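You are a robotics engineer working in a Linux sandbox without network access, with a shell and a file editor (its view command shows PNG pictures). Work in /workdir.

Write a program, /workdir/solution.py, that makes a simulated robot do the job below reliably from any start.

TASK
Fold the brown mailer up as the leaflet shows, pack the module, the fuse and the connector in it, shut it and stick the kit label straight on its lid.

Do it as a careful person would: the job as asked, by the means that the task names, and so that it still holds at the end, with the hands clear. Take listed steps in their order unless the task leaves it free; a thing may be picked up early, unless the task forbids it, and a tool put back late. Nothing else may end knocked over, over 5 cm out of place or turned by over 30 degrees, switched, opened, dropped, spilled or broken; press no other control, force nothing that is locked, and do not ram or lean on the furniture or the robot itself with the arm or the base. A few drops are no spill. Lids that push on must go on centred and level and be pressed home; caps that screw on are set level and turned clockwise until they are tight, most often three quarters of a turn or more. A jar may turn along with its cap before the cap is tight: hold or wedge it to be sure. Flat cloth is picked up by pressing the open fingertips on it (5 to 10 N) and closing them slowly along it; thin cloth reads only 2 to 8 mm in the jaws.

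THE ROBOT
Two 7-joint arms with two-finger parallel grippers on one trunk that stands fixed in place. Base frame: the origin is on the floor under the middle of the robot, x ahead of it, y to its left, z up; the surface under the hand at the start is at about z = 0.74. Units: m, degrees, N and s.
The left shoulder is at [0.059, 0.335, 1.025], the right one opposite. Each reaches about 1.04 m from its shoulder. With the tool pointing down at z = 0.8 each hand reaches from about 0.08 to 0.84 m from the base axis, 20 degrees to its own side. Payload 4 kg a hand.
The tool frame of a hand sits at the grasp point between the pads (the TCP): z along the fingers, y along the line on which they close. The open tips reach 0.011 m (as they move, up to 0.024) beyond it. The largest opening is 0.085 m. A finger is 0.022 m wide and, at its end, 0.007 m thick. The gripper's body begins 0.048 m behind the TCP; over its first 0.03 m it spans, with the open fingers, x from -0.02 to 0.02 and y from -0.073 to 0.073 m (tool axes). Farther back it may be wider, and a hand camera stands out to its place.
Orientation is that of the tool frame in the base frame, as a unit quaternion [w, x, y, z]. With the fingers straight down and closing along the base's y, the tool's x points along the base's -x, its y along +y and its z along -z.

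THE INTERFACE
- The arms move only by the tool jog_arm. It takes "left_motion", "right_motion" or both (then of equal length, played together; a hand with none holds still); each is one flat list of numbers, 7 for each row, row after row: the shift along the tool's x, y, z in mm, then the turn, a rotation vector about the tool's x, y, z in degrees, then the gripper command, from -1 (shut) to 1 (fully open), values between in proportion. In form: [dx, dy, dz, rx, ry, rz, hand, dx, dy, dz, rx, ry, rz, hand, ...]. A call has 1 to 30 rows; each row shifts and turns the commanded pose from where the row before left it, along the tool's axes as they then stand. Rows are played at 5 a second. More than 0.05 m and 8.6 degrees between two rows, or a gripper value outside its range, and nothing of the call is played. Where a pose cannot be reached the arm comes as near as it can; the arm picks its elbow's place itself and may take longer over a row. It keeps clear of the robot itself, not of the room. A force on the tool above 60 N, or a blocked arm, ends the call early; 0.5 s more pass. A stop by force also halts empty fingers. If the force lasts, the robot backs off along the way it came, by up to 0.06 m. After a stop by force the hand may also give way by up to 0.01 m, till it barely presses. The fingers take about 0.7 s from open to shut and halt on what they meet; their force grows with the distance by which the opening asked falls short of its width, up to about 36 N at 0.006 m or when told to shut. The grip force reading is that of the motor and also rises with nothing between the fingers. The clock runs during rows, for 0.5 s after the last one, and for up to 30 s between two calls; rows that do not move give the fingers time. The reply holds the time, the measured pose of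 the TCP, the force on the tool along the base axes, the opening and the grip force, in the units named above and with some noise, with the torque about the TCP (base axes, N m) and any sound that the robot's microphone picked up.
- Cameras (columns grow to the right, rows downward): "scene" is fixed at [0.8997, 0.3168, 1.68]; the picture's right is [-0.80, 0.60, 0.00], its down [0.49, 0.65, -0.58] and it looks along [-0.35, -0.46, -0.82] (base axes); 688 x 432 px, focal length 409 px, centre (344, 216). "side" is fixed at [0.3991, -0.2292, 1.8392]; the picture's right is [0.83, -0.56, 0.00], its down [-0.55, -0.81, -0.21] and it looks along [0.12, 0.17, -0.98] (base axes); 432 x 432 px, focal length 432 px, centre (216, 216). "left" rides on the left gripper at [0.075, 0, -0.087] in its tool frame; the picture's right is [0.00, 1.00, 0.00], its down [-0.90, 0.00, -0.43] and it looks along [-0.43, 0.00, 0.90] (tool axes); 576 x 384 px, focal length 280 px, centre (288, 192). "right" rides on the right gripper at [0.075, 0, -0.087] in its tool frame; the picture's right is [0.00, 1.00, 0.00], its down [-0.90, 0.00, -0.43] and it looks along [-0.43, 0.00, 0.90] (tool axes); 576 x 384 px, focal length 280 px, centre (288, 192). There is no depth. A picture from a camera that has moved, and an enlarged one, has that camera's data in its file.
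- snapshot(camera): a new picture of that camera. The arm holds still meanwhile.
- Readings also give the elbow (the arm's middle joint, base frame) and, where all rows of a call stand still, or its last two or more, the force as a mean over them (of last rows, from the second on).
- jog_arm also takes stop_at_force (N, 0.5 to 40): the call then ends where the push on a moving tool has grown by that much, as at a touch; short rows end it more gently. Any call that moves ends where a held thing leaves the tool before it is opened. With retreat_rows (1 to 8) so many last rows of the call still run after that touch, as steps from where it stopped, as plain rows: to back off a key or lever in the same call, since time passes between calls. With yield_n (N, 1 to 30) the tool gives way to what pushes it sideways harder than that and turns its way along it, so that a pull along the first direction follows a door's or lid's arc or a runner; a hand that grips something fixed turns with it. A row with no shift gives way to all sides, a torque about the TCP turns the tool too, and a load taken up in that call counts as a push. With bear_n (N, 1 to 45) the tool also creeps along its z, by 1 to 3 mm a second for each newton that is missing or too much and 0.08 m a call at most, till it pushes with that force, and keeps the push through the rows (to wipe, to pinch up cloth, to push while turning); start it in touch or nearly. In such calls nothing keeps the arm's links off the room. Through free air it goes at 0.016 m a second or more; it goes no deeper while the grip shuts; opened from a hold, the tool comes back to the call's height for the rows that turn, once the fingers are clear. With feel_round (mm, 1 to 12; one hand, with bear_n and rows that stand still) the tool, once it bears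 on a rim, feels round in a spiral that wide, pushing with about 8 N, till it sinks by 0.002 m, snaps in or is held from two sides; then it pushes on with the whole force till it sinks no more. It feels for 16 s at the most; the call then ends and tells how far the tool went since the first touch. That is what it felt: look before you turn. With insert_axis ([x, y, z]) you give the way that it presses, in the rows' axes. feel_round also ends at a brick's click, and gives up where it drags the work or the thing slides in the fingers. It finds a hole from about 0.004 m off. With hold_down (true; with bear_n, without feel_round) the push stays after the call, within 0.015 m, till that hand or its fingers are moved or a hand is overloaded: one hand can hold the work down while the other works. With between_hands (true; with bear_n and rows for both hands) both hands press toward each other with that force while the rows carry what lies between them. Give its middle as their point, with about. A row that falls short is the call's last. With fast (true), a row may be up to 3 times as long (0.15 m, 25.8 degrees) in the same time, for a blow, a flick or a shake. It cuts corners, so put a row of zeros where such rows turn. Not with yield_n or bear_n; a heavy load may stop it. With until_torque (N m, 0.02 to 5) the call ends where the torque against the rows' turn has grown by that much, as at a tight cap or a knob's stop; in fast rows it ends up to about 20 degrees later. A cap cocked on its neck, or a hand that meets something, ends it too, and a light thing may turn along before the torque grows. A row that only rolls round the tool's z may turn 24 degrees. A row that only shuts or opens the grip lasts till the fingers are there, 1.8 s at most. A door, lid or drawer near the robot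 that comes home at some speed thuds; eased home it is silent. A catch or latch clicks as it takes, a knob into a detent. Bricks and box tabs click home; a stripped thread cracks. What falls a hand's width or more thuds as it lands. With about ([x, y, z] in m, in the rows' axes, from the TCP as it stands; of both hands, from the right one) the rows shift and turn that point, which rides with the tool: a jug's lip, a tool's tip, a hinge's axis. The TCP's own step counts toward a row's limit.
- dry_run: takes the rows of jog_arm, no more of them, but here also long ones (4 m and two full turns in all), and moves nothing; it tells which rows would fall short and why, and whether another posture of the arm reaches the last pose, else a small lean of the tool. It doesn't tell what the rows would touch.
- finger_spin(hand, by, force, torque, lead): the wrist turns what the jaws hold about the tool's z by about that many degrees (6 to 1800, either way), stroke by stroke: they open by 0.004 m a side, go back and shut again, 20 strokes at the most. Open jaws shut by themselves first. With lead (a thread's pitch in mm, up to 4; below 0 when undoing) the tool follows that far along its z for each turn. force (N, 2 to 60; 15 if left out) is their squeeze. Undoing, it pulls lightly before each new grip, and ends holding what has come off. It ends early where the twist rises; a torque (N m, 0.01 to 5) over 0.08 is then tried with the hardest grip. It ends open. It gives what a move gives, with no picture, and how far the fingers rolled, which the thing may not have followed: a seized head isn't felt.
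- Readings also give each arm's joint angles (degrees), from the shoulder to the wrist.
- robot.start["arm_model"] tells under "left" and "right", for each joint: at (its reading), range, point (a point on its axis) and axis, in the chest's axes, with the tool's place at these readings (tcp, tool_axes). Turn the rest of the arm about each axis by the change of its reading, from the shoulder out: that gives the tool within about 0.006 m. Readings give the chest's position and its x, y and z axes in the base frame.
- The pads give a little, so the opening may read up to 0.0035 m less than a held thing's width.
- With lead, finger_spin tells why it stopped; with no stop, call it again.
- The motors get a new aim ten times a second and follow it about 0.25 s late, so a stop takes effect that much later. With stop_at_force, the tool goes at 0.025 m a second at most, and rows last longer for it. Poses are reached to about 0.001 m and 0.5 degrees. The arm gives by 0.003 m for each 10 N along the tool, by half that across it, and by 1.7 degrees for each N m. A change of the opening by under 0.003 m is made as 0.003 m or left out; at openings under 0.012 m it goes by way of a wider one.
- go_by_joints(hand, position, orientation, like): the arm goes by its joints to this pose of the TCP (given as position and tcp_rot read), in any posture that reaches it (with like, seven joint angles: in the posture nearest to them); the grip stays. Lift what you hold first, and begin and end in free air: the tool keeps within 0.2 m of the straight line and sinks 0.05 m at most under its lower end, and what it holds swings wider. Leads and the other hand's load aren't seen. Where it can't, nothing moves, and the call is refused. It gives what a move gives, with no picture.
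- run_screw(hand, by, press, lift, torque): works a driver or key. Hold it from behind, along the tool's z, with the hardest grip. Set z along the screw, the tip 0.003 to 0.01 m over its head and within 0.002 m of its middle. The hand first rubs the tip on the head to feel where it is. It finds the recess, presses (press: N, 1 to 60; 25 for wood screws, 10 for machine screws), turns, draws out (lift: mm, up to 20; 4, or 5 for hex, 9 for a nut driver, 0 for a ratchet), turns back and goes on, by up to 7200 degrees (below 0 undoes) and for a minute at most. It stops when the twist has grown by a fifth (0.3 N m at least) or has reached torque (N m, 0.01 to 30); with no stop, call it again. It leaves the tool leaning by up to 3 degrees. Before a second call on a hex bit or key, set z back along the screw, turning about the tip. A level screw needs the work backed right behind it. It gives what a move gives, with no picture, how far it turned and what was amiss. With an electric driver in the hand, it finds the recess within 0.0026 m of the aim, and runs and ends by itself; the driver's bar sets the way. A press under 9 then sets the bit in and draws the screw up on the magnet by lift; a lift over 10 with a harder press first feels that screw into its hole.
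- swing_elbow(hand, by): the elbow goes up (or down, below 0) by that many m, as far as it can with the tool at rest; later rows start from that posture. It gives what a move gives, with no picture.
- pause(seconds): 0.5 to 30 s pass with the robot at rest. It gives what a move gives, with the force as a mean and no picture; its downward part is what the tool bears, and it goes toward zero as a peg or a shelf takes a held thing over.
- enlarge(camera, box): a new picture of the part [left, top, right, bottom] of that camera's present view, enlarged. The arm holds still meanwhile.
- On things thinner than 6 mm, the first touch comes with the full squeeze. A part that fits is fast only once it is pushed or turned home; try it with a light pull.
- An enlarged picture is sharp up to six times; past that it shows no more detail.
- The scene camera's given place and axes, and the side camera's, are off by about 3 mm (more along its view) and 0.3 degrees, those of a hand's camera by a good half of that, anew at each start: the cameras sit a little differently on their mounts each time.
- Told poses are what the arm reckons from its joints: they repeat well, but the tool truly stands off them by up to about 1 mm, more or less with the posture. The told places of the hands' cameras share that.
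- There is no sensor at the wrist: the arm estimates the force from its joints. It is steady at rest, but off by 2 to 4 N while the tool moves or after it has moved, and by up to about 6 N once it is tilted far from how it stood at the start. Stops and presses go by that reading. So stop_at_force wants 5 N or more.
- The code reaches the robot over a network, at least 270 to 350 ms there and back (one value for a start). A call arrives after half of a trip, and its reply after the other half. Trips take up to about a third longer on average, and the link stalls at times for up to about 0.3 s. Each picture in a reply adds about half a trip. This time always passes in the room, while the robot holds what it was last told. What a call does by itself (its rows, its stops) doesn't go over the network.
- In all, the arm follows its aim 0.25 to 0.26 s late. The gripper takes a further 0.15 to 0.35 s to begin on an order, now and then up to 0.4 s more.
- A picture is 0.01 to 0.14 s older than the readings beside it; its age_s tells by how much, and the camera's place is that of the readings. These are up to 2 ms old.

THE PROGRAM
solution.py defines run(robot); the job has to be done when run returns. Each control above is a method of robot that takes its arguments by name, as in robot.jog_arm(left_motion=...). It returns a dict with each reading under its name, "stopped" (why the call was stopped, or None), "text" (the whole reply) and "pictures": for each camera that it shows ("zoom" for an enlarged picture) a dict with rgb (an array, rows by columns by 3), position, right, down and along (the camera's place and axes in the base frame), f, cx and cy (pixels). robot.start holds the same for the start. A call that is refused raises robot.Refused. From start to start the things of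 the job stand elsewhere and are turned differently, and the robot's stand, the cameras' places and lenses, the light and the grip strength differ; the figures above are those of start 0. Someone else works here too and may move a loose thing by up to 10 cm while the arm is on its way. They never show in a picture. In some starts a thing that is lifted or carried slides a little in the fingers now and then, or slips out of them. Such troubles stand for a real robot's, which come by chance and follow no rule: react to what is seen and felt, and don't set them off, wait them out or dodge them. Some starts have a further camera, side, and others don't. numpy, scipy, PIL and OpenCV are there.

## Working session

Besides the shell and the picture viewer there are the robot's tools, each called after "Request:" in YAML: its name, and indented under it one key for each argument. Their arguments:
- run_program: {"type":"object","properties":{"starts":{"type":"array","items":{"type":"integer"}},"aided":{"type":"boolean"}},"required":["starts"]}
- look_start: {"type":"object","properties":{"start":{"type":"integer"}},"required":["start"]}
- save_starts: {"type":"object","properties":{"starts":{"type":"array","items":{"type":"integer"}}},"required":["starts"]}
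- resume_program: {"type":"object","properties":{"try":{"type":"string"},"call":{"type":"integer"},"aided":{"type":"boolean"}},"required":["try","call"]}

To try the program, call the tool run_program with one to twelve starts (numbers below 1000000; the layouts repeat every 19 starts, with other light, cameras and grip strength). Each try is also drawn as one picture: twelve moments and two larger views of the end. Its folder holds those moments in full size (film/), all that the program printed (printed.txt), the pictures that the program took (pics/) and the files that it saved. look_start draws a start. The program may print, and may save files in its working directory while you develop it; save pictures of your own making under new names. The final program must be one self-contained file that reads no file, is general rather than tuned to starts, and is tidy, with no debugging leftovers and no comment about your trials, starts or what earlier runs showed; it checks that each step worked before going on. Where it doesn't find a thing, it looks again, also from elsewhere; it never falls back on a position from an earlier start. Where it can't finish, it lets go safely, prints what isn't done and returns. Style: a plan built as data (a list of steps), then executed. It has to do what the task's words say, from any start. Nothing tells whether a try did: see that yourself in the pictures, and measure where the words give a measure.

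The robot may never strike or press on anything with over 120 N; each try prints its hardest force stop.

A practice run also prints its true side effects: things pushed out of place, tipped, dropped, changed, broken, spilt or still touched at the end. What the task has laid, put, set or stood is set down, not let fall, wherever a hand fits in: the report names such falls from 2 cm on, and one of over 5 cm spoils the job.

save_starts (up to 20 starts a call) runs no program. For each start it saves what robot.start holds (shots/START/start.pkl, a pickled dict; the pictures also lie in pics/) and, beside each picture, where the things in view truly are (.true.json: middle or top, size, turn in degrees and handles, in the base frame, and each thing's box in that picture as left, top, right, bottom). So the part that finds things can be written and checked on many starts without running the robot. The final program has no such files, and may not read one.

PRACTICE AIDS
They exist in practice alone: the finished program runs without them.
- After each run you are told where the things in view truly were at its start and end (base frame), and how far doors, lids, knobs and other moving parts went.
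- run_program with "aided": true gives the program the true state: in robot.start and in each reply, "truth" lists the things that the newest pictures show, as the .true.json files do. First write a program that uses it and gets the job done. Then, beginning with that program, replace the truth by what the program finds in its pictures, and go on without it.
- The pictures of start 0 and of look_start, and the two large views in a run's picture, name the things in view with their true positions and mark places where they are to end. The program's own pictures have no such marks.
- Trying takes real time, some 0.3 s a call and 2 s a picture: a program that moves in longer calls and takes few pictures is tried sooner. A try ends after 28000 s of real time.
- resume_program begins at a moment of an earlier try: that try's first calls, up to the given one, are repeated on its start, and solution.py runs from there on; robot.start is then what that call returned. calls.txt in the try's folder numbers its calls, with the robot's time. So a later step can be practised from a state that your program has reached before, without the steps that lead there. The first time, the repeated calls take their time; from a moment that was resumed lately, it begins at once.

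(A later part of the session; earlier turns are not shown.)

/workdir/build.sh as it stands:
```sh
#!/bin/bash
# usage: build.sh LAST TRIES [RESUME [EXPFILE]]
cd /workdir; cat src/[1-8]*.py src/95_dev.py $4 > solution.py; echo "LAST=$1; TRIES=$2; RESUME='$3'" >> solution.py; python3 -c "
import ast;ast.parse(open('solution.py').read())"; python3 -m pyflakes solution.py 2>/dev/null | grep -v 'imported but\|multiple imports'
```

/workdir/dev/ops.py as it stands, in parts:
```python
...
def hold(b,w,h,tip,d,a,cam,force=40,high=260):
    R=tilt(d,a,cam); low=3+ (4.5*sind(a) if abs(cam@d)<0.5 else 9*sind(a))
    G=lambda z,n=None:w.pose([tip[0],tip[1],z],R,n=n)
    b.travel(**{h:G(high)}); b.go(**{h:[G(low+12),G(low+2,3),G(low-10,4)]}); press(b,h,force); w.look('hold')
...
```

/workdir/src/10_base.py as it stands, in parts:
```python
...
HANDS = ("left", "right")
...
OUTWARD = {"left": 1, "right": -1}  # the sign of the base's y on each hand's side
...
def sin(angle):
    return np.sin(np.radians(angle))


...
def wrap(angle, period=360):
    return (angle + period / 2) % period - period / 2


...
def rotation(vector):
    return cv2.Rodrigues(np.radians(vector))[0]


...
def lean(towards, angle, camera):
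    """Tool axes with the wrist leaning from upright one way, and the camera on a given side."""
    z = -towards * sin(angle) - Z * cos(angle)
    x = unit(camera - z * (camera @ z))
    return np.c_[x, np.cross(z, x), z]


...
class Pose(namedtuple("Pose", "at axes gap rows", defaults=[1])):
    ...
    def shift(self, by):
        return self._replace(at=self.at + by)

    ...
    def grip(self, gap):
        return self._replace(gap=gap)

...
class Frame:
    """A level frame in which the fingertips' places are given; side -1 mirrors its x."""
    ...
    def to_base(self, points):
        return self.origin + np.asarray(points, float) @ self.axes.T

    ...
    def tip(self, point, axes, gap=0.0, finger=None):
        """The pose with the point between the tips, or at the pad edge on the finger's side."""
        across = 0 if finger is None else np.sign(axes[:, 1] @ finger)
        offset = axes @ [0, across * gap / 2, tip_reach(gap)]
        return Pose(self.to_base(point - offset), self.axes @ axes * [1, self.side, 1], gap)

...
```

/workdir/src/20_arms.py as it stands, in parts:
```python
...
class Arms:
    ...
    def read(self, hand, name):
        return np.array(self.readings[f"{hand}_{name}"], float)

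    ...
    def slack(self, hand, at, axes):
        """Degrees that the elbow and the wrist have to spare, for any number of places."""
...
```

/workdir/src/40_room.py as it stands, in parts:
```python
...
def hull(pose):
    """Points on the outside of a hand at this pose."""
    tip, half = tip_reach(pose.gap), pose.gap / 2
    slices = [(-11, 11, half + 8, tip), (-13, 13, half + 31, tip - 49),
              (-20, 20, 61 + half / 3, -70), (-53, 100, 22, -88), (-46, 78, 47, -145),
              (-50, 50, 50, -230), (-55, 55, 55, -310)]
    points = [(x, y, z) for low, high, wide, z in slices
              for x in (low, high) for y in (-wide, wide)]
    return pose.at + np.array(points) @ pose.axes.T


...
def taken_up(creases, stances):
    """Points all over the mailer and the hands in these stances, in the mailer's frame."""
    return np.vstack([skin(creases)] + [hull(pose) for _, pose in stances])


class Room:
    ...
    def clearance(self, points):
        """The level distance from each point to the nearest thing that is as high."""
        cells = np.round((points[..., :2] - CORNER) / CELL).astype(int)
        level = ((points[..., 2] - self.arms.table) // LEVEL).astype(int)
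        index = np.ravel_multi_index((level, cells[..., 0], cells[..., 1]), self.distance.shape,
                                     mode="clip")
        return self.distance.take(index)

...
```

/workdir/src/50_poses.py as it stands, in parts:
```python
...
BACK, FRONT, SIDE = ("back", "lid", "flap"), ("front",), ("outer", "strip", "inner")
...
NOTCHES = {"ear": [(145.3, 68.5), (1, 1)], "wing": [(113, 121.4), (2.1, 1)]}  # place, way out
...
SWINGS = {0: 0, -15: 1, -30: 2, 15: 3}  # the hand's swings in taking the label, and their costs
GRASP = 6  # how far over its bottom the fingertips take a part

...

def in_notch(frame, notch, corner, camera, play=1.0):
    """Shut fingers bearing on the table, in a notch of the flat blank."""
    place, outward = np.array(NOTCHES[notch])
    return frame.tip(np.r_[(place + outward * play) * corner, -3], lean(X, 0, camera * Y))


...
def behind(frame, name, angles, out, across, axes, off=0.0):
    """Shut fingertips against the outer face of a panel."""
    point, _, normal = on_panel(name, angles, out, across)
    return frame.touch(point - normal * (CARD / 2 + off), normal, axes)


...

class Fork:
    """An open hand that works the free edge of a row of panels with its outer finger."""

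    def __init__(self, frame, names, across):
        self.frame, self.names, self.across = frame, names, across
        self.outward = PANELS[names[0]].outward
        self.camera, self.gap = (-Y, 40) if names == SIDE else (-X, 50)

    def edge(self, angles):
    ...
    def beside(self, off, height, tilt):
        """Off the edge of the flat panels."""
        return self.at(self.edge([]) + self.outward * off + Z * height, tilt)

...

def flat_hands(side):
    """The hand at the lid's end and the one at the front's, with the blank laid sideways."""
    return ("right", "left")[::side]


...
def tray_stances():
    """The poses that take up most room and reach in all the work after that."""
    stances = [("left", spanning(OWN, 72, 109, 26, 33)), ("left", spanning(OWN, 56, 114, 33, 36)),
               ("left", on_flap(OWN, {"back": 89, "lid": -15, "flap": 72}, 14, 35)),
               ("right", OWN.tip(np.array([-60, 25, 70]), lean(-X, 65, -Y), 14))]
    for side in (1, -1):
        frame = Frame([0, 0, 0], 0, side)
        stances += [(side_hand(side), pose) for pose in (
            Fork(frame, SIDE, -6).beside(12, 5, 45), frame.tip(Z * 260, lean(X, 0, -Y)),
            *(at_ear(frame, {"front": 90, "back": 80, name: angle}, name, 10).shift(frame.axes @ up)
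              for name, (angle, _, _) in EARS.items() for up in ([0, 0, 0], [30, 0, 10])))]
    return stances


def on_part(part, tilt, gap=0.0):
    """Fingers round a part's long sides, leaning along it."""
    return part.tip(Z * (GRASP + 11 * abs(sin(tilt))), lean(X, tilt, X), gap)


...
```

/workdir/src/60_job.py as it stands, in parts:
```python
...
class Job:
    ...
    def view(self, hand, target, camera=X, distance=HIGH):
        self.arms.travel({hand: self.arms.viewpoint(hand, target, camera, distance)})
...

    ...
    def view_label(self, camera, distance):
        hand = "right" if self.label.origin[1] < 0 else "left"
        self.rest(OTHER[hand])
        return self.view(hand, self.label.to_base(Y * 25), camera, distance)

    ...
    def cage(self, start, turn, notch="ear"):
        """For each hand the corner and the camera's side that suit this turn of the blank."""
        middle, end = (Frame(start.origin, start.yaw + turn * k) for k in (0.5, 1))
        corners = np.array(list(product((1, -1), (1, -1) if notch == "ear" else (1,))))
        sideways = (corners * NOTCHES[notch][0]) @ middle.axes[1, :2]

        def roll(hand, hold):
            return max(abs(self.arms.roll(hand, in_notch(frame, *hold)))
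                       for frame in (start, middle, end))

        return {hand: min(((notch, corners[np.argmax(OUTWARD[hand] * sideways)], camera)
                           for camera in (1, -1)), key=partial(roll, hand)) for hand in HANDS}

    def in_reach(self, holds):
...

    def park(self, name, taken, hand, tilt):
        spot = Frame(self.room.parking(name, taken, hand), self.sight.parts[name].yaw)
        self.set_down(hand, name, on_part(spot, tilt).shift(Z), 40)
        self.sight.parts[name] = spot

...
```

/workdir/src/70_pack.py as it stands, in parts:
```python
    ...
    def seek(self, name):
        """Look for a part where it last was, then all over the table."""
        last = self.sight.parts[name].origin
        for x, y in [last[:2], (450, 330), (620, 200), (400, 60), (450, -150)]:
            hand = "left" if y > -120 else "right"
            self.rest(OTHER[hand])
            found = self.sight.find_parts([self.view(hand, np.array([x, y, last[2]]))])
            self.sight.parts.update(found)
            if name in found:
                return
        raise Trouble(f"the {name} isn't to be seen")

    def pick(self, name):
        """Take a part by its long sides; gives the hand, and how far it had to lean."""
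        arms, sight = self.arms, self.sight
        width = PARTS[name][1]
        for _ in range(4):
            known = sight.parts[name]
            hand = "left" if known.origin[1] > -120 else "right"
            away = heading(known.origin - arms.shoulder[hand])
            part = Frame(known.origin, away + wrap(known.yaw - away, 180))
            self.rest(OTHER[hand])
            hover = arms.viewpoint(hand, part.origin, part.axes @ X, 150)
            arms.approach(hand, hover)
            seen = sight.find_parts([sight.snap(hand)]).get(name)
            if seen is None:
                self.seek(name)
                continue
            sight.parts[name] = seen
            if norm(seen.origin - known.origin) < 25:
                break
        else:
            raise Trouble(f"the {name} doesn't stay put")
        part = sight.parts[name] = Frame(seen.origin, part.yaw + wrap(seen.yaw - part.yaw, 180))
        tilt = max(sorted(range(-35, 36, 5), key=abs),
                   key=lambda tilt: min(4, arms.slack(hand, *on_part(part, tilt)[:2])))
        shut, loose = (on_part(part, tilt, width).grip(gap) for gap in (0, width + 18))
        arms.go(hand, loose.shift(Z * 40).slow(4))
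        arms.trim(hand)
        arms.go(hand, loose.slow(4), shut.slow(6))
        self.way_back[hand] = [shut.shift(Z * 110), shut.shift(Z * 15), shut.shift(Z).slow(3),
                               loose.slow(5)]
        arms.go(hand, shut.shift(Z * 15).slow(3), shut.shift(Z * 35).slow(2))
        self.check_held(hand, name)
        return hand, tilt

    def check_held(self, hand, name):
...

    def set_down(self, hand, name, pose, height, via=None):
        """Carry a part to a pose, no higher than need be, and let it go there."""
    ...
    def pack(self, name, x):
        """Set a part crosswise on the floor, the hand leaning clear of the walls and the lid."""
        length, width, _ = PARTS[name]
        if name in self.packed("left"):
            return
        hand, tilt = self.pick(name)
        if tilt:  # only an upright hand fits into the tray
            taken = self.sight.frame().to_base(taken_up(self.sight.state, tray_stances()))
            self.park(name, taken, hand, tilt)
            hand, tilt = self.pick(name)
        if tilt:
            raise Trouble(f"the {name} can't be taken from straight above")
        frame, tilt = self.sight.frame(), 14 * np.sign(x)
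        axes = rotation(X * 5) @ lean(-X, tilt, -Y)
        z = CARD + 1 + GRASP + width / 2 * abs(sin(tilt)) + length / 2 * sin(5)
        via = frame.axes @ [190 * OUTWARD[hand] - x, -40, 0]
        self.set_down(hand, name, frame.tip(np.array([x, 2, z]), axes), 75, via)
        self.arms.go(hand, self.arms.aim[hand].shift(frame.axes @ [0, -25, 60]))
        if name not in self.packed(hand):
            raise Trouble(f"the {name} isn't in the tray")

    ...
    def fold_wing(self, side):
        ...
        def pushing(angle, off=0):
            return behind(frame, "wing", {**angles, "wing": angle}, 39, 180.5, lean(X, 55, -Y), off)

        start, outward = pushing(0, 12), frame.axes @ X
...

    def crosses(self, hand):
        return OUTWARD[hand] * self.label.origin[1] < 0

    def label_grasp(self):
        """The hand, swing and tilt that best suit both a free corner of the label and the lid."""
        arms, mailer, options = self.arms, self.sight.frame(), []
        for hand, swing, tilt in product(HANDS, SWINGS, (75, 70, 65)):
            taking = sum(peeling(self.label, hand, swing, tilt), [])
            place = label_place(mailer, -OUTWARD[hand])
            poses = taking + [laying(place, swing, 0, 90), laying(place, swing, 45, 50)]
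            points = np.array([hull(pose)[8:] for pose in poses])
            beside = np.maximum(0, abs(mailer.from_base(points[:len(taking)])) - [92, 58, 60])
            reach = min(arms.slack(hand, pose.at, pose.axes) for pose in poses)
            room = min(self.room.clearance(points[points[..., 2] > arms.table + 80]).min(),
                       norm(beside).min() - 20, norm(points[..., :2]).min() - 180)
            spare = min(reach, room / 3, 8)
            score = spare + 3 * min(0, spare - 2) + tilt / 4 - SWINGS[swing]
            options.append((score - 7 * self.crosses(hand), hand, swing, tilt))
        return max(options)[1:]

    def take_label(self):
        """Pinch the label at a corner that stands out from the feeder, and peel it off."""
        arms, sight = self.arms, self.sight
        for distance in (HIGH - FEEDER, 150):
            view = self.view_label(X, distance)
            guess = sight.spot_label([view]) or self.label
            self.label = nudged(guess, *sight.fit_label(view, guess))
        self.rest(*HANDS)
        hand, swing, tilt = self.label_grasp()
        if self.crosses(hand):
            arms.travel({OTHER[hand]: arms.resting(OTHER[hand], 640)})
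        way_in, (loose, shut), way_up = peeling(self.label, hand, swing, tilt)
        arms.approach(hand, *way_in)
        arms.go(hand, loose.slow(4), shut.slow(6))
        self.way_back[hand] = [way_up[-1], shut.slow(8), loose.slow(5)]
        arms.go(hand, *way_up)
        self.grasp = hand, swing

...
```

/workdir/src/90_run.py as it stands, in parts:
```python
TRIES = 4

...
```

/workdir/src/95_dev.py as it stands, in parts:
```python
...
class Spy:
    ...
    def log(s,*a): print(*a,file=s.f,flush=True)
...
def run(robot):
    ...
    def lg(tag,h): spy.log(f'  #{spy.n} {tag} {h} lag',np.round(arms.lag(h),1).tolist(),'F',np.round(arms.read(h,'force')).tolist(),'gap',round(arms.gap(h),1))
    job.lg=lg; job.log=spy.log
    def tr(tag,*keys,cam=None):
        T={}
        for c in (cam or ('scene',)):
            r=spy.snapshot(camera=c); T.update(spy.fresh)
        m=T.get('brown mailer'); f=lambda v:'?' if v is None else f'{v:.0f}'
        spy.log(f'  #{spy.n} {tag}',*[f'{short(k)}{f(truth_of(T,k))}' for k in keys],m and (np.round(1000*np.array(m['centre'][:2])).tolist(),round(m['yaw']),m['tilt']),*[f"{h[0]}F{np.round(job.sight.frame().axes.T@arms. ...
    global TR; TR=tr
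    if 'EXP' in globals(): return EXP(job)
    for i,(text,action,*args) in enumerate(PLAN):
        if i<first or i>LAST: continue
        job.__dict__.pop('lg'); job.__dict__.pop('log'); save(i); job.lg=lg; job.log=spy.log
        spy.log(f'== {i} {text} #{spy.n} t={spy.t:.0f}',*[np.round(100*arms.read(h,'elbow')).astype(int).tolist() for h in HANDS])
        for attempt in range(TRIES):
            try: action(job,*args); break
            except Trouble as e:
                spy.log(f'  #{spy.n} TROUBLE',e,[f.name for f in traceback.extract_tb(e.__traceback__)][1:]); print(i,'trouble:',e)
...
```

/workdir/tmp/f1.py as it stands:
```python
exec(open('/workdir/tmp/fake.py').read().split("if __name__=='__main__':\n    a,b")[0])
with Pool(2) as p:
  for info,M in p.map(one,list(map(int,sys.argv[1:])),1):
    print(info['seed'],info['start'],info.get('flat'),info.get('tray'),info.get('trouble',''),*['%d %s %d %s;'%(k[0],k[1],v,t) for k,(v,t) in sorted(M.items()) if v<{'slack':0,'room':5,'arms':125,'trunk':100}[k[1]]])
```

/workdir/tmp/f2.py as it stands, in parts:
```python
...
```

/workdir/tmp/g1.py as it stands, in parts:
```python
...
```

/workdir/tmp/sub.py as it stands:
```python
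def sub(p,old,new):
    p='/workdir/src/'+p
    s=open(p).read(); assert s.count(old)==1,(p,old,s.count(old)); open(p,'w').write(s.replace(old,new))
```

View /workdir/tmp/a.png

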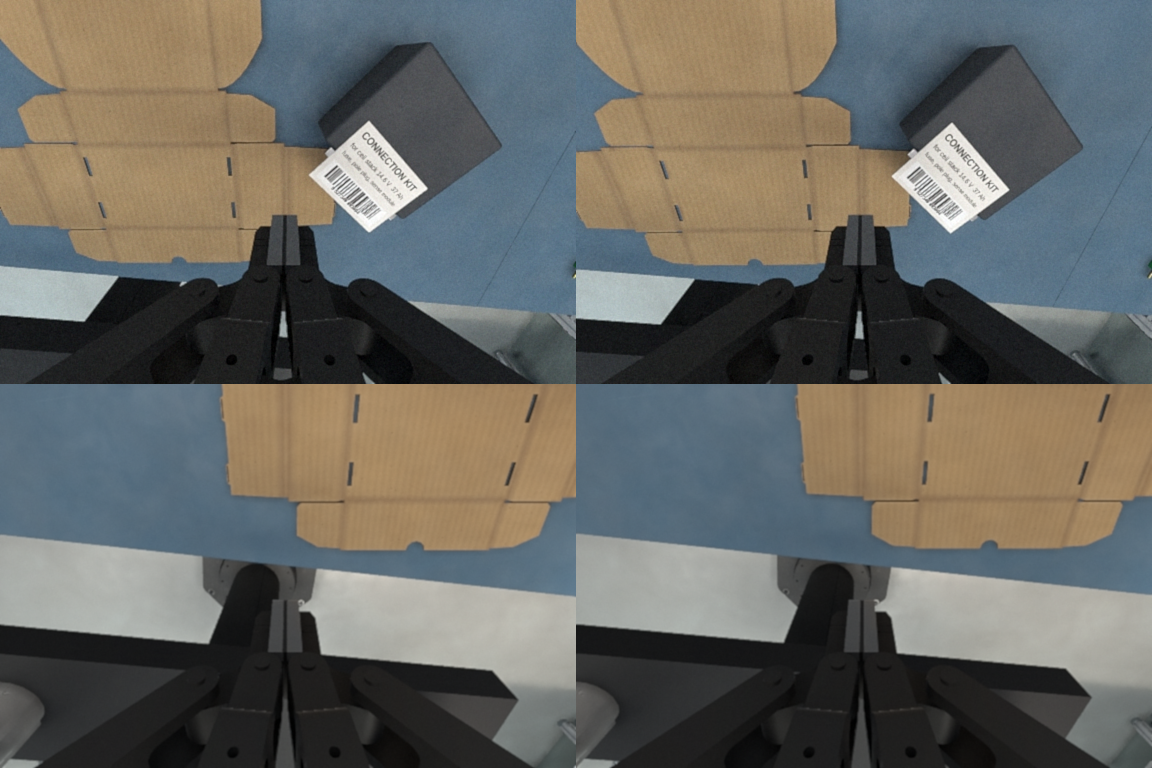

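```bash
cd /workdir && python3 - <<'E'
exec(open('tmp/sub.py').read())
sub('40_room.py','''    slices = [(-11, 11, half + 8, tip), (-13, 13, half + 31, tip - 49),
              (-20, 20, 61 + half / 3, -70), (-53, 100, 22, -88), (-46, 78, 47, -145),
              (-50, 50, 50, -230), (-55, 55, 55, -310)]''','''    slices = [(-11, 11, half + 8, tip), (-13, 13, half + 31, tip - 49),
              (-20, 20, 50 + half / 2, -48), (-20, 20, 61 + half / 3, -70), (-53, 100, 22, -88),
              (-46, 78, 47, -145), (-50, 50, 50, -230), (-55, 55, 55, -310)]''')
sub('50_poses.py','''def in_notch(frame, notch, corner, camera, play=1.0):
    """Shut fingers bearing on the table, in a notch of the flat blank."""
    place, outward = np.array(NOTCHES[notch])
    return frame.tip(np.r_[(place + outward * play) * corner, -3], lean(X, 0, camera * Y))
''','''def in_notch(frame, notch, corner, camera, tilt, play=1.0):
    """Shut fingers bearing on the table in a notch of the flat blank, leaning in over it."""
    place, outward = np.array(NOTCHES[notch])
    point = np.r_[(place + outward * play + [tilt / 15, 0]) * corner, -3]
    return frame.tip(point, lean(-X * corner[0], tilt, camera * Y))
''')
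sub('50_poses.py','''def on_part(part, tilt, gap=0.0):
    """Fingers round a part's long sides, leaning along it."""
    return part.tip(Z * (GRASP + 11 * abs(sin(tilt))), lean(X, tilt, X), gap)
''','''def on_part(part, leaning, gap=0.0):
    """Fingers round a part's long sides, leaning so much along it and so much across."""
    along, across = leaning
    axes = rotation(X * across) @ lean(X, along, X)
    return part.tip(Z * (GRASP + 11 * abs(sin(leaning)).sum()), axes, gap)
''')
sub('50_poses.py','''GRASP = 6 ''','''LEANINGS = sorted(product(range(-35, 36, 5), (-11, -8, -4, 0, 4, 8, 11)),
                  key=lambda leaning: abs(leaning[0]) + 10 * abs(leaning[1]))
GRASP = 6 ''')
sub('50_poses.py','''def flat_hands(side):''','''def nearer_hand(point):
    return "left" if point[1] > 0 else "right"


def flat_hands(side):''')
sub('60_job.py','''        hand = "right" if self.label.origin[1] < 0 else "left"
''','''        hand = nearer_hand(self.label.origin)
''')
sub('60_job.py','''        """For each hand the corner and the camera's side that suit this turn of the blank."""''','''        """For each hand the corner, the camera's side and the lean that suit this turn."""''')
sub('60_job.py','''        def roll(hand, hold):
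            return max(abs(self.arms.roll(hand, in_notch(frame, *hold)))
                       for frame in (start, middle, end))

        return {hand: min(((notch, corners[np.argmax(OUTWARD[hand] * sideways)], camera)
                           for camera in (1, -1)), key=partial(roll, hand)) for hand in HANDS}
''','''        def hold(hand):
            place = notch, corners[np.argmax(OUTWARD[hand] * sideways)]

            def roll(camera):
                return max(abs(self.arms.roll(hand, in_notch(frame, *place, camera, 0)))
                           for frame in (start, middle, end))

            def room(hold):
                return min(5, self.room.clearance(hull(in_notch(start, *hold, 6))[4:]).min())

            camera = min((1, -1), key=roll)
            return max(((*place, camera, tilt) for tilt in (0, 10, 20, 28)), key=room)

        return {hand: hold(hand) for hand in HANDS}
''')
sub('60_job.py','''    def park(self, name, taken, hand, tilt):''','''    def park(self, name, taken, hand, leaning):''')
sub('60_job.py','on_part(spot, tilt).shift(Z)','on_part(spot, leaning).shift(Z)')
sub('70_pack.py','''            hand = "left" if y > -120 else "right"
''','''            hand = nearer_hand((x, y))
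''')
sub('70_pack.py','''            hand = "left" if known.origin[1] > -120 else "right"
''','''            hand = nearer_hand(known.origin)
''')
sub('70_pack.py','''        tilt = max(sorted(range(-35, 36, 5), key=abs),
                   key=lambda tilt: min(4, arms.slack(hand, *on_part(part, tilt)[:2])))
        shut, loose = (on_part(part, tilt, width).grip(gap) for gap in (0, width + 18))
''','''
        def spare(leaning):
            at, axes, *_ = on_part(part, leaning)
            return min(4, *arms.slack(hand, np.array([at, at + Z * 40]), axes))

        leaning = max(LEANINGS, key=spare)
        shut, loose = (on_part(part, leaning, width).grip(gap) for gap in (0, width + 18))
''')
sub('70_pack.py','''        self.check_held(hand, name)
        return hand, tilt
''','''        self.check_held(hand, name)
        return hand, leaning
''')
sub('70_pack.py','''        hand, tilt = self.pick(name)
        if tilt:  # only an upright hand fits into the tray
            taken = self.sight.frame().to_base(taken_up(self.sight.state, tray_stances()))
            self.park(name, taken, hand, tilt)
            hand, tilt = self.pick(name)
        if tilt:
''','''        hand, leaning = self.pick(name)
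        if any(leaning):  # only an upright hand fits into the tray
            taken = self.sight.frame().to_base(taken_up(self.sight.state, tray_stances()))
            self.park(name, taken, hand, leaning)
            hand, leaning = self.pick(name)
        if any(leaning):
''')
sub('70_pack.py','''    def crosses(self, hand):
        return OUTWARD[hand] * self.label.origin[1] < 0

''','')
sub('70_pack.py','''            options.append((score - 7 * self.crosses(hand), hand, swing, tilt))''','''            crossing = hand != nearer_hand(self.label.origin)
            options.append((score - 7 * crossing, hand, swing, tilt))''')
sub('70_pack.py','if self.crosses(hand):','if hand != nearer_hand(self.label.origin):')
sub('90_run.py','TRIES = 4','TRIES = 6')
E
python3 tmp/g1.py;  python3 tmp/f1.py 2 66 193 34 183 4 10
```

```text
1 [ 570. -430.  815.] 234.0
9 {'left': ('ear', array([-1, -1]), 1, 0), 'right': ('ear', array([1, 1]), 1, 28)} [560.  40. 740.]
left [408. -69. 761.] [1.  0.1 0. ] [235.  304.5 286.5 400.  335.  375.  430.  999. ] in label frame [-197. -344.  -54.]
right [ 591. -342.  758.] [1.  0.1 0. ] [  5.    5.   85.6 106.1 155.  200.  255.  280.2] in label frame [-84. -35. -57.]
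9 {'left': ('ear', array([-1, -1]), 1, 0), 'right': ('ear', array([1, 1]), 1, 28)} [560.  41. 740.]
left [409. -67. 761.] [1.  0.1 0. ] [235.  308.9 286.5 400.  335.  375.  430.  999. ] in label frame [-199. -344.  -54.]
right [ 590. -342.  758.] [1.  0.1 0. ] [  5.    5.   85.6 106.1 160.  200.  250.  275.4] in label frame [-83. -36. -57.]
9 {'left': ('ear', array([-1, -1]), 1, 0), 'right': ('ear', array([1, 1]), 1, 28)} [560.  41. 740.]
left [406. -69. 761.] [1.  0.1 0. ] [235.  304.5 286.5 400.  335.  375.  435.  999. ] in label frame [-196. -345.  -54.]
right [ 592. -340.  758.] [1.  0.1 0. ] [  5.   10.   90.6 111.  155.  200.  255.  280.2] in label frame [-86. -35. -57.]
2 (501, -209, -83) (551, -59, -1) (461, -29, 'right', 0, 75) 
66 (707, -49, 86) (567, -19, -1) (487, 1, 'left', 0, 75)  3 room -20 r:slide<lay_sideways;
193 (500, 14, 95) (410, -16, -1) (410, 24, 'right', 0, 75)  3 room -5 r:slide<lay_sideways; 14 room -5 l:set_down<park<pack<pack;
34 (450, 85, 129) (420, 65, -1) (350, 115, 'right', 0, 75)  17 slack -6 r:approach<fold_wing;
183 (589, -211, -47) (579, -21, -1) (499, -1, 'right', 0, 75) 
4 (448, 55, -71) (518, 55, -1) (378, 105, 'right', 0, 75)  17 slack -1 r:approach<fold_wing;
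10 (593, -166, 120) (543, 34, 1) (443, -46, 'right', 0, 75) 
```

```bash
cd /workdir && python3 tmp/f2.py 66 3 room -5; python3 tmp/f2.py 193 3 room 0 ; python3 tmp/f2.py 34 17 slack -3; grep "^== \(3\|13\) " runs/097_start78/log.txt runs/097_start63/log.txt
```

```text
-15 r:slide<lay_sideways [ 771. -206.  773.] [ 0.  0. -1.] [ 1.  -0.1 -0. ] wrist [ 771. -206. 1081.] hull 19 [ 869. -235.  861.] [644. 107. 773.]
-15 r:slide<lay_sideways [ 771. -206.  773.] [ 0.  0. -1.] [ 1.  -0.1 -0. ] wrist [ 771. -206. 1081.] hull 19 [ 869. -235.  861.] [644. 107. 773.]
-20 r:slide<lay_sideways [ 771. -206.  769.] [ 0.  0. -1.] [ 1.  -0.1 -0. ] wrist [ 771. -206. 1077.] hull 19 [ 869. -235.  857.] [644. 107. 769.]
-20 r:slide<lay_sideways [ 771. -206.  761.] [ 0.  0. -1.] [ 1.  -0.1 -0. ] wrist [ 771. -206. 1069.] hull 19 [ 869. -235.  849.] [644. 107. 761.]
-15 r:slide<lay_sideways [ 768. -203.  761.] [ 0.  0. -1.] [ 1.  -0.1  0. ] wrist [ 768. -203. 1069.] hull 18 [ 870. -189.  849.] [646. 105. 761.]
-15 r:slide<lay_sideways [ 766. -200.  761.] [ 0.  0. -1.] [ 1.  -0.1  0. ] wrist [ 766. -200. 1069.] hull 19 [ 864. -230.  849.] [646. 105. 761.]
-10 r:slide<lay_sideways [ 761. -195.  761.] [ 0.  0. -1.] [ 1.  -0.1  0. ] wrist [ 761. -195. 1069.] hull 19 [ 859. -225.  849.] [641. 110. 761.]
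{'seed': 66, 'start': (707, -49, 86), 'edge': 350, 'label': (560, -488, -71), 'parts': [[500, 182], [625, 244], [633, 348]], 'flat': (567, -19, -1), 'tray': (487, 1, 'left', 0, 75)}
-5 r:slide<lay_sideways [ 587. -127.  773.] [ 0.  -0.2 -1. ] [ 1.   0.1 -0. ] wrist [ 582.  -73. 1076.] hull 18 [683. -81. 856.] [413. 159. 773.]
-5 r:slide<lay_sideways [ 587. -127.  773.] [ 0.  -0.2 -1. ] [ 1.   0.1 -0. ] wrist [ 582.  -73. 1076.] hull 18 [683. -81. 856.] [413. 159. 773.]
-5 r:slide<lay_sideways [ 587. -127.  769.] [ 0.  -0.2 -1. ] [ 1.   0.1 -0. ] wrist [ 582.  -73. 1072.] hull 18 [683. -81. 852.] [413. 159. 769.]
-5 r:slide<lay_sideways [ 587. -127.  761.] [ 0.  -0.2 -1. ] [ 1.   0.1 -0. ] wrist [ 582.  -73. 1064.] hull 18 [683. -81. 844.] [413. 159. 761.]
-5 r:slide<lay_sideways [ 584. -125.  761.] [ 0.  -0.2 -1. ] [1.  0.1 0. ] wrist [ 580.  -71. 1064.] hull 19 [ 685. -122.  851.] [415. 156. 761.]
{'seed': 193, 'start': (500, 14, 95), 'edge': 200, 'label': (469, -387, -84), 'parts': [[397, 345], [286, 393], [465, 286]], 'flat': (410, -16, -1), 'tray': (410, 24, 'right', 0, 75)}
-4 r:approach<fold_wing [263. -80. 930.] [-0.   0.8 -0.6] [1. 0. 0.] wrist [ 263. -332. 1107.] hull 19 [ 363. -165.  963.] [283. 140. 915.]
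-6 r:approach<fold_wing [263. -70. 885.] [-0.   0.8 -0.6] [1. 0. 0.] wrist [ 263. -322. 1062.] hull 19 [ 363. -155.  918.] [283. 140. 915.]
-6 r:approach<fold_wing [263. -70. 885.] [-0.   0.8 -0.6] [1. 0. 0.] wrist [ 263. -322. 1062.] hull 19 [ 363. -155.  918.] [283. 140. 915.]
-6 r:fold_wing [263. -45. 880.] [-0.   0.8 -0.6] [1. 0. 0.] wrist [ 263. -297. 1057.] hull 19 [ 363. -130.  913.] [283. 140. 915.]
-5 r:fold_wing [263. -20. 875.] [-0.   0.8 -0.6] [1. 0. 0.] wrist [ 263. -272. 1052.] hull 19 [ 363. -105.  908.] [283. 140. 915.]
{'seed': 34, 'start': (450, 85, 129), 'edge': 200, 'label': (398, -284, -59), 'parts': [[554, 333], [545, 465], [375, 375]], 'flat': (420, 65, -1), 'tray': (350, 115, 'right', 0, 75)}
runs/097_start78/log.txt:== 3 lay the blank sideways #55 t=132 [31, 33, 136] [9, -34, 145]
runs/097_start78/log.txt:== 13 pack the module #341 t=926 [25, 15, 135] [17, -24, 142]
runs/097_start63/log.txt:== 3 lay the blank sideways #33 t=86 [29, 39, 138] [9, -34, 144]
runs/097_start63/log.txt:== 13 pack the module #310 t=878 [19, 21, 140] [13, -24, 143]
```

```bash
cd /workdir && cp src/50_poses.py tmp/50_keep.py && cp src/70_pack.py tmp/70_keep.py && python3 - <<'E'
exec(open('tmp/sub.py').read())
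sub('50_poses.py','''class Fork:''','''def at_wing(frame, angles, off=0.0):
    """Shut fingertips against a wing of the upright lid."""
    return behind(frame, "wing", angles, 39, 180.5, lean(X, 55, -Y), off)


class Fork:''')
sub('50_poses.py','''            Fork(frame, SIDE, -6).beside(12, 5, 45), frame.tip(Z * 260, lean(X, 0, -Y)),
''','''            Fork(frame, SIDE, -6).beside(12, 5, 45), frame.tip(Z * 260, lean(X, 0, -Y)),
            at_wing(frame, {"back": 100, "wing": 0}).shift(frame.axes @ X * 40),
''')
sub('70_pack.py','''            return behind(frame, "wing", {**angles, "wing": angle}, 39, 180.5, lean(X, 55, -Y), off)
''','''            return at_wing(frame, {**angles, "wing": angle}, off)
''')
E
python3 tmp/f1.py 0 1 2 3 4 5 6 7 8 9 10 11 12 13 14 15 16 17 18 34
```

```text
0 (514, -129, -67) (564, 1, 1) (494, 1, 'right', 0, 75) 
1 (356, -33, -63) (416, -3, -1) (446, 87, 'right', 0, 75) 
2 (501, -209, -83) (551, -59, -1) (461, -29, 'right', 0, 75) 
3 (532, -97, -99) (582, 13, 1) (502, 3, 'right', 0, 75) 
4 (448, 55, -71) (518, 55, -1) (378, 105, 'right', 0, 75)  17 slack -1 r:approach<fold_wing;
5 (289, 2, -88) (419, -8, -1) (389, 52, 'right', 0, 75) 
6 (419, 85, -116) (459, -15, -1) (409, 15, 'left', 0, 65) 
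7 (469, 28, 61) (409, 18, -1) (419, 78, 'right', 0, 75) 
8 (389, 10, -60) (459, 0, -1) (429, 40, 'right', -15, 75) 
9 (461, -43, 141) (461, 37, 1) (471, -13, 'right', -15, 75) 
10 (593, -166, 120) (543, 34, 1) (443, -46, 'right', 0, 75) 
11 (647, -23, 68) (577, 7, -1) (507, 47, 'right', 0, 75) 
12 (343, 21, -81) (403, -39, -1) (443, 21, 'right', 0, 75) 
13 (526, 26, -45) (516, 6, -1) (506, 46, 'right', 0, 75) 
14 (533, 72, -111) (563, 2, -1) (513, 52, 'right', 0, 75) 
15 (462, -96, 67) (422, -6, -1) (422, 34, 'right', 0, 75) 
16 (354, 113, -108) (424, -7, -1) (454, 83, 'right', 15, 75) 
17 (599, -126, 107) (579, -36, 1) (489, -6, 'right', 0, 75) 
18 (615, 11, 139) (575, -9, 1) (495, -9, 'left', -15, 70) 
34 (450, 85, 129) (420, 65, -1) (360, 115, 'right', 0, 75)  17 slack -4 r:approach<fold_wing;
```

```bash
cd /workdir && sed -i "s/^    if 'EXP' in globals(): return EXP(job)/&\n    if 'PRE' in globals(): PRE(job)/" src/95_dev.py && ./build.sh 3 1 097_start78/state3.pkl
```

```text
(no output)
```

Request:
resume_program:
  try: "097_start78"
  call: 55
  aided: true

```text
start 78: the program ran to its end; ended at 180 s after 16 calls; force stops 0; side effects: none; picture: runs/098_start78/film.png
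truly, at the start (base frame, m): brown mailer middle [0.5, -0.209, 0.741], turned -83.0 degrees; module middle [0.655, 0.1, 0.749], turned -85.0 degrees; brown mailer inside top [0.504, -0.209, 0.743], turned -83.0 degrees; fuse middle [0.736, 0.083, 0.75], turned -93.0 degrees; connector middle [0.541, 0.092, 0.751], turned 179.0 degrees; kit label middle [0.569, -0.433, 0.815], turned -128.0 degrees; brown mailer left inner wall middle [0.479, -0.026, 0.741], turned to 0.0 degrees (shut 90.0, open 0.0); brown mailer left wall top middle [0.483, -0.058, 0.741], turned to 0.0 degrees (shut 90.0, open 0.0); brown mailer right front ear middle [0.43, -0.33, 0.741], turned to -0.0 degrees (shut 90.0, open 0.0); brown mailer left back ear middle [0.571, -0.088, 0.741], turned to 0.0 degrees (shut 90.0, open 0.0); brown mailer left outer wall middle [0.486, -0.09, 0.741], turned to -0.0 degrees (shut 90.0, open 0.0); brown mailer right outer wall middle [0.514, -0.328, 0.741], turned to -0.0 degrees (shut 90.0, open 0.0); brown mailer right wall top middle [0.518, -0.36, 0.741], turned to 0.0 degrees (shut 90.0, open 0.0); brown mailer front wall middle [0.416, -0.219, 0.741], turned to 0.0 degrees (shut 90.0, open 0.0); brown mailer right inner wall middle [0.522, -0.392, 0.741], turned to 0.0 degrees (shut 90.0, open 0.0); brown mailer left lid wing middle [0.658, -0.089, 0.741], turned to 0.0 degrees (shut 90.0, open 0.0)
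truly, at the end (base frame, m): brown mailer middle [0.553, 0.04, 0.742], turned -178.0 degrees; module middle [0.7, 0.25, 0.749], turned -85.0 degrees; brown mailer inside top [0.553, 0.036, 0.743], turned -178.0 degrees; fuse middle [0.61, 0.3, 0.75], turned -91.0 degrees; connector middle [0.51, 0.31, 0.751], turned -180.0 degrees; kit label middle [0.569, -0.433, 0.815], turned -128.0 degrees; brown mailer lid middle [0.559, -0.13, 0.742], turned to -0.0 degrees (shut 90.0, open 0.0); brown mailer tuck flap middle [0.562, -0.21, 0.742], turned to -0.0 degrees (shut 90.0, open 0.0); brown mailer back wall middle [0.556, -0.046, 0.742], turned to 0.0 degrees (shut 90.0, open 0.0); brown mailer front wall middle [0.55, 0.125, 0.742], turned to 0.0 degrees (shut 90.0, open 0.0); brown mailer left lid wing middle [0.66, -0.127, 0.742], turned to 0.0 degrees (shut 90.0, open 0.0); brown mailer right lid wing middle [0.459, -0.134, 0.742], turned to 0.0 degrees (shut 90.0, open 0.0); brown mailer left front ear middle [0.662, 0.128, 0.742], turned to 0.0 degrees (shut 90.0, open 0.0); brown mailer left back ear middle [0.668, -0.04, 0.742], turned to 0.0 degrees (shut 90.0, open 0.0); brown mailer right back ear middle [0.444, -0.049, 0.742], turned to -0.0 degrees (shut 90.0, open 0.0); brown mailer right front ear middle [0.438, 0.12, 0.742], turned to 0.1 degrees (shut 90.0, open 0.0)
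truly, parts that move: brown mailer left inner wall turns from 90 (shut) to 0 (open) degrees: 0 at the start, 0 to 0 on the way, 0 at the end; brown mailer left wall top turns from 90 (shut) to 0 (open) degrees: 0 at the start, 0 to 0.1 on the way, 0.1 at the end; brown mailer right front ear turns from 90 (shut) to 0 (open) degrees: -0 at the start, -0 to 0.1 on the way, 0.1 at the end; brown mailer left back ear turns from 90 (shut) to 0 (open) degrees: 0 at the start, 0 to 0 on the way, 0 at the end; brown mailer left outer wall turns from 90 (shut) to 0 (open) degrees: -0 at the start, -0 to -0 on the way, -0 at the end; brown mailer right outer wall turns from 90 (shut) to 0 (open) degrees: -0 at the start, -0 to -0 on the way, -0 at the end; brown mailer right wall top turns from 90 (shut) to 0 (open) degrees: 0 at the start, 0 to 0 on the way, 0 at the end; brown mailer front wall turns from 90 (shut) to 0 (open) degrees: 0 at the start, 0 to 0 on the way, 0 at the end
```

```bash
cd /workdir && cut -c1-200 runs/098_start78/log.txt; cat > exp/a.py <<'E'
GRASP_AS=('left',0,65)
def PRE(job):
    global LEANINGS
    keep=LEANINGS
    for name,leaning,xy in (('module',(0,11),(620,-110)),('fuse',(0,-11),(340,-200)),('connector',(10,8),(620,0))):
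        LEANINGS=[leaning]
        hand,l=job.pick(name); job.lg('held',hand)
        spot=Frame([*xy,740],job.sight.parts[name].yaw)
        job.set_down(hand,name,on_part(spot,l).shift(Z),40); job.sight.parts[name]=spot
        job.view(hand,spot.origin); T=job.arms.robot.fresh.get(name); job.log(name,T and (T['centre'],T['yaw'],T['tilt']),round(wrap(spot.yaw)))
    LEANINGS=keep
E
./build.sh 21 3 097_start63/state13.pkl exp/a.py
```

```text
== 3 lay the blank sideways #56 t=132 [31, 33, 136] [9, -34, 144]
  #59 lr (500,-210,277) err 0.0 -0.6 -0.4 mis 0
  #62 lr (500,-209,277) err -0.3 -0.1 -0.5 mis 0
  #71 lr (553,39,182) err -0.3 -0.5 0.0 mis 0
== end #71 t=179
```

Request:
resume_program:
  try: "097_start63"
  call: 310
  aided: true

```text
start 63: the program crashed; ended at 921 s after 22 calls; force stops 0; side effects: bx module is still touched; picture: runs/099_start63/film.png
truly, at the start (base frame, m): brown mailer middle [0.419, 0.086, 0.741], turned -116.0 degrees; module middle [0.575, 0.404, 0.749], turned -169.0 degrees; brown mailer inside top [0.422, 0.084, 0.743], turned -116.0 degrees; fuse middle [0.515, 0.331, 0.75], turned -153.0 degrees; connector middle [0.632, 0.279, 0.751], turned -178.0 degrees; kit label middle [0.522, -0.324, 0.815], turned -66.0 degrees; brown mailer left inner wall middle [0.5, 0.251, 0.741], turned to 0.0 degrees (shut 90.0, open 0.0); brown mailer left wall top middle [0.486, 0.223, 0.741], turned to 0.0 degrees (shut 90.0, open 0.0); brown mailer right back ear middle [0.445, -0.052, 0.741], turned to 0.0 degrees (shut 90.0, open 0.0); brown mailer right lid wing middle [0.528, -0.08, 0.741], turned to 0.0 degrees (shut 90.0, open 0.0); brown mailer left outer wall middle [0.472, 0.194, 0.741],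 turned to -0.0 degrees (shut 90.0, open 0.0); brown mailer left front ear middle [0.393, 0.224, 0.741], turned to -0.0 degrees (shut 90.0, open 0.0); brown mailer right outer wall middle [0.366, -0.022, 0.741], turned to -0.0 degrees (shut 90.0, open 0.0); brown mailer right wall top middle [0.352, -0.051, 0.741], turned to 0.0 degrees (shut 90.0, open 0.0); brown mailer right inner wall middle [0.338, -0.079, 0.741], turned to 0.0 degrees (shut 90.0, open 0.0); brown mailer back wall middle [0.496, 0.048, 0.741], turned to -0.0 degrees (shut 90.0, open 0.0)
truly, at the end (base frame, m): brown mailer middle [0.418, 0.028, 0.741], turned 89.0 degrees; module middle [0.614, -0.092, 0.777], turned -169.0 degrees; brown mailer inside top [0.414, 0.028, 0.743], turned 89.0 degrees; fuse middle [0.47, 0.41, 0.75], turned -155.0 degrees; connector middle [0.632, 0.279, 0.751], turned -178.0 degrees; kit label middle [0.522, -0.324, 0.815], turned -66.0 degrees; brown mailer left front ear middle [0.448, -0.06, 0.769], turned to 89.5 degrees (shut 90.0, open 0.0); brown mailer front wall middle [0.474, 0.028, 0.77], turned to 90.5 degrees (shut 90.0, open 0.0); brown mailer left wall top middle [0.416, -0.059, 0.799], turned to 92.4 degrees (shut 90.0, open 0.0); brown mailer left outer wall middle [0.416, -0.063, 0.771], turned to 89.5 degrees (shut 90.0, open 0.0); brown mailer left inner wall middle [0.416, -0.056, 0.771], turned to 86.8 degrees (shut 90.0, open 0.0); label feeder middle [0.566, -0.304, 0.777], turned -66.0 degrees; leaflet middle [0.801, 0.033, 0.873], turned -95.0 degrees; brown mailer left back ear middle [0.385, -0.059, 0.769], turned to 89.5 degrees (shut 90.0, open 0.0); brown mailer left lid wing middle [0.358, -0.072, 0.855], turned to -1.3 degrees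 (shut 90.0, open 0.0); brown mailer right front ear middle [0.45, 0.115, 0.769], turned to 89.5 degrees (shut 90.0, open 0.0)
truly, parts that move: brown mailer left inner wall turns from 90 (shut) to 0 (open) degrees: 0 at the start, 0 to 100.3 on the way, 86.8 at the end; brown mailer left wall top turns from 90 (shut) to 0 (open) degrees: 0 at the start, 0 to 97.9 on the way, 92.4 at the end; brown mailer right back ear turns from 90 (shut) to 0 (open) degrees: 0 at the start, -39.2 to 154.1 on the way, 89.5 at the end; brown mailer right lid wing turns from 90 (shut) to 0 (open) degrees: 0 at the start, -6.2 to 0.1 on the way, -1.3 at the end; brown mailer left outer wall turns from 90 (shut) to 0 (open) degrees: -0 at the start, -0 to 90.5 on the way, 89.5 at the end; brown mailer left front ear turns from 90 (shut) to 0 (open) degrees: -0 at the start, -57.8 to 152.2 on the way, 89.5 at the end; brown mailer right outer wall turns from 90 (shut) to 0 (open) degrees: -0 at the start, -0 to 90.5 on the way, 89.5 at the end; brown mailer right wall top turns from 90 (shut) to 0 (open) degrees: 0 at the start, 0 to 99.2 on the way, 93.1 at the end
Traceback (most recent call last):
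  File "solution.py", line 1918, in run
    if 'PRE' in globals(): PRE(job)
                           ~~~^^^^^
  File "solution.py", line 1939, in PRE
    job.set_down(hand,name,on_part(spot,l).shift(Z),40); job.sight.parts[name]=spot
    ~~~~~~~~~~~~^^^^^^^^^^^^^^^^^^^^^^^^^^^^^^^^^^^^^^^
  File "solution.py", line 1581, in set_down
    arms.go(hand, pose.shift(Z * 14), pose.slow(4))
    ~~~~~~~^^^^^^^^^^^^^^^^^^^^^^^^^^^^^^^^^^^^^^^^
  File "solution.py", line 317, in go
    self.move({hand: list(path)})
    ~~~~~~~~~^^^^^^^^^^^^^^^^^^^^
  File "solution.py", line 292, in move
    raise Trouble(f"the {hand} hand can't reach its pose")
<run_path>.Trouble: the left hand can't reach its pose
```

```bash
cd /workdir; ls; wc -l src/*.py; cat build.sh; cat exp/a.py
```

```text
build.sh
data
dev
exp
pics
runs
shots
solution.py
src
src_075
src_bak_1630
start0
tmp
  136 src/10_base.py
   64 src/15_blank.py
  199 src/20_arms.py
  290 src/30_sight.py
  127 src/40_room.py
  224 src/50_poses.py
  467 src/60_job.py
  297 src/70_pack.py
   26 src/80_plan.py
   22 src/90_run.py
  100 src/95_dev.py
 1952 total
#!/bin/bash
# usage: build.sh LAST TRIES [RESUME [EXPFILE]]
cd /workdir; cat src/[1-8]*.py src/95_dev.py $4 > solution.py; echo "LAST=$1; TRIES=$2; RESUME='$3'" >> solution.py; python3 -c "
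import ast;ast.parse(open('solution.py').read())"; python3 -m pyflakes solution.py 2>/dev/null | grep -v 'imported but\|multiple imports'
GRASP_AS=('left',0,65)
def PRE(job):
    global LEANINGS
    keep=LEANINGS
    for name,leaning,xy in (('module',(0,11),(620,-110)),('fuse',(0,-11),(340,-200)),('connector',(10,8),(620,0))):
        LEANINGS=[leaning]
        hand,l=job.pick(name); job.lg('held',hand)
        spot=Frame([*xy,740],job.sight.parts[name].yaw)
        job.set_down(hand,name,on_part(spot,l).shift(Z),40); job.sight.parts[name]=spot
        job.view(hand,spot.origin); T=job.arms.robot.fresh.get(name); job.log(name,T and (T['centre'],T['yaw'],T['tilt']),round(wrap(spot.yaw)))
    LEANINGS=keep
```

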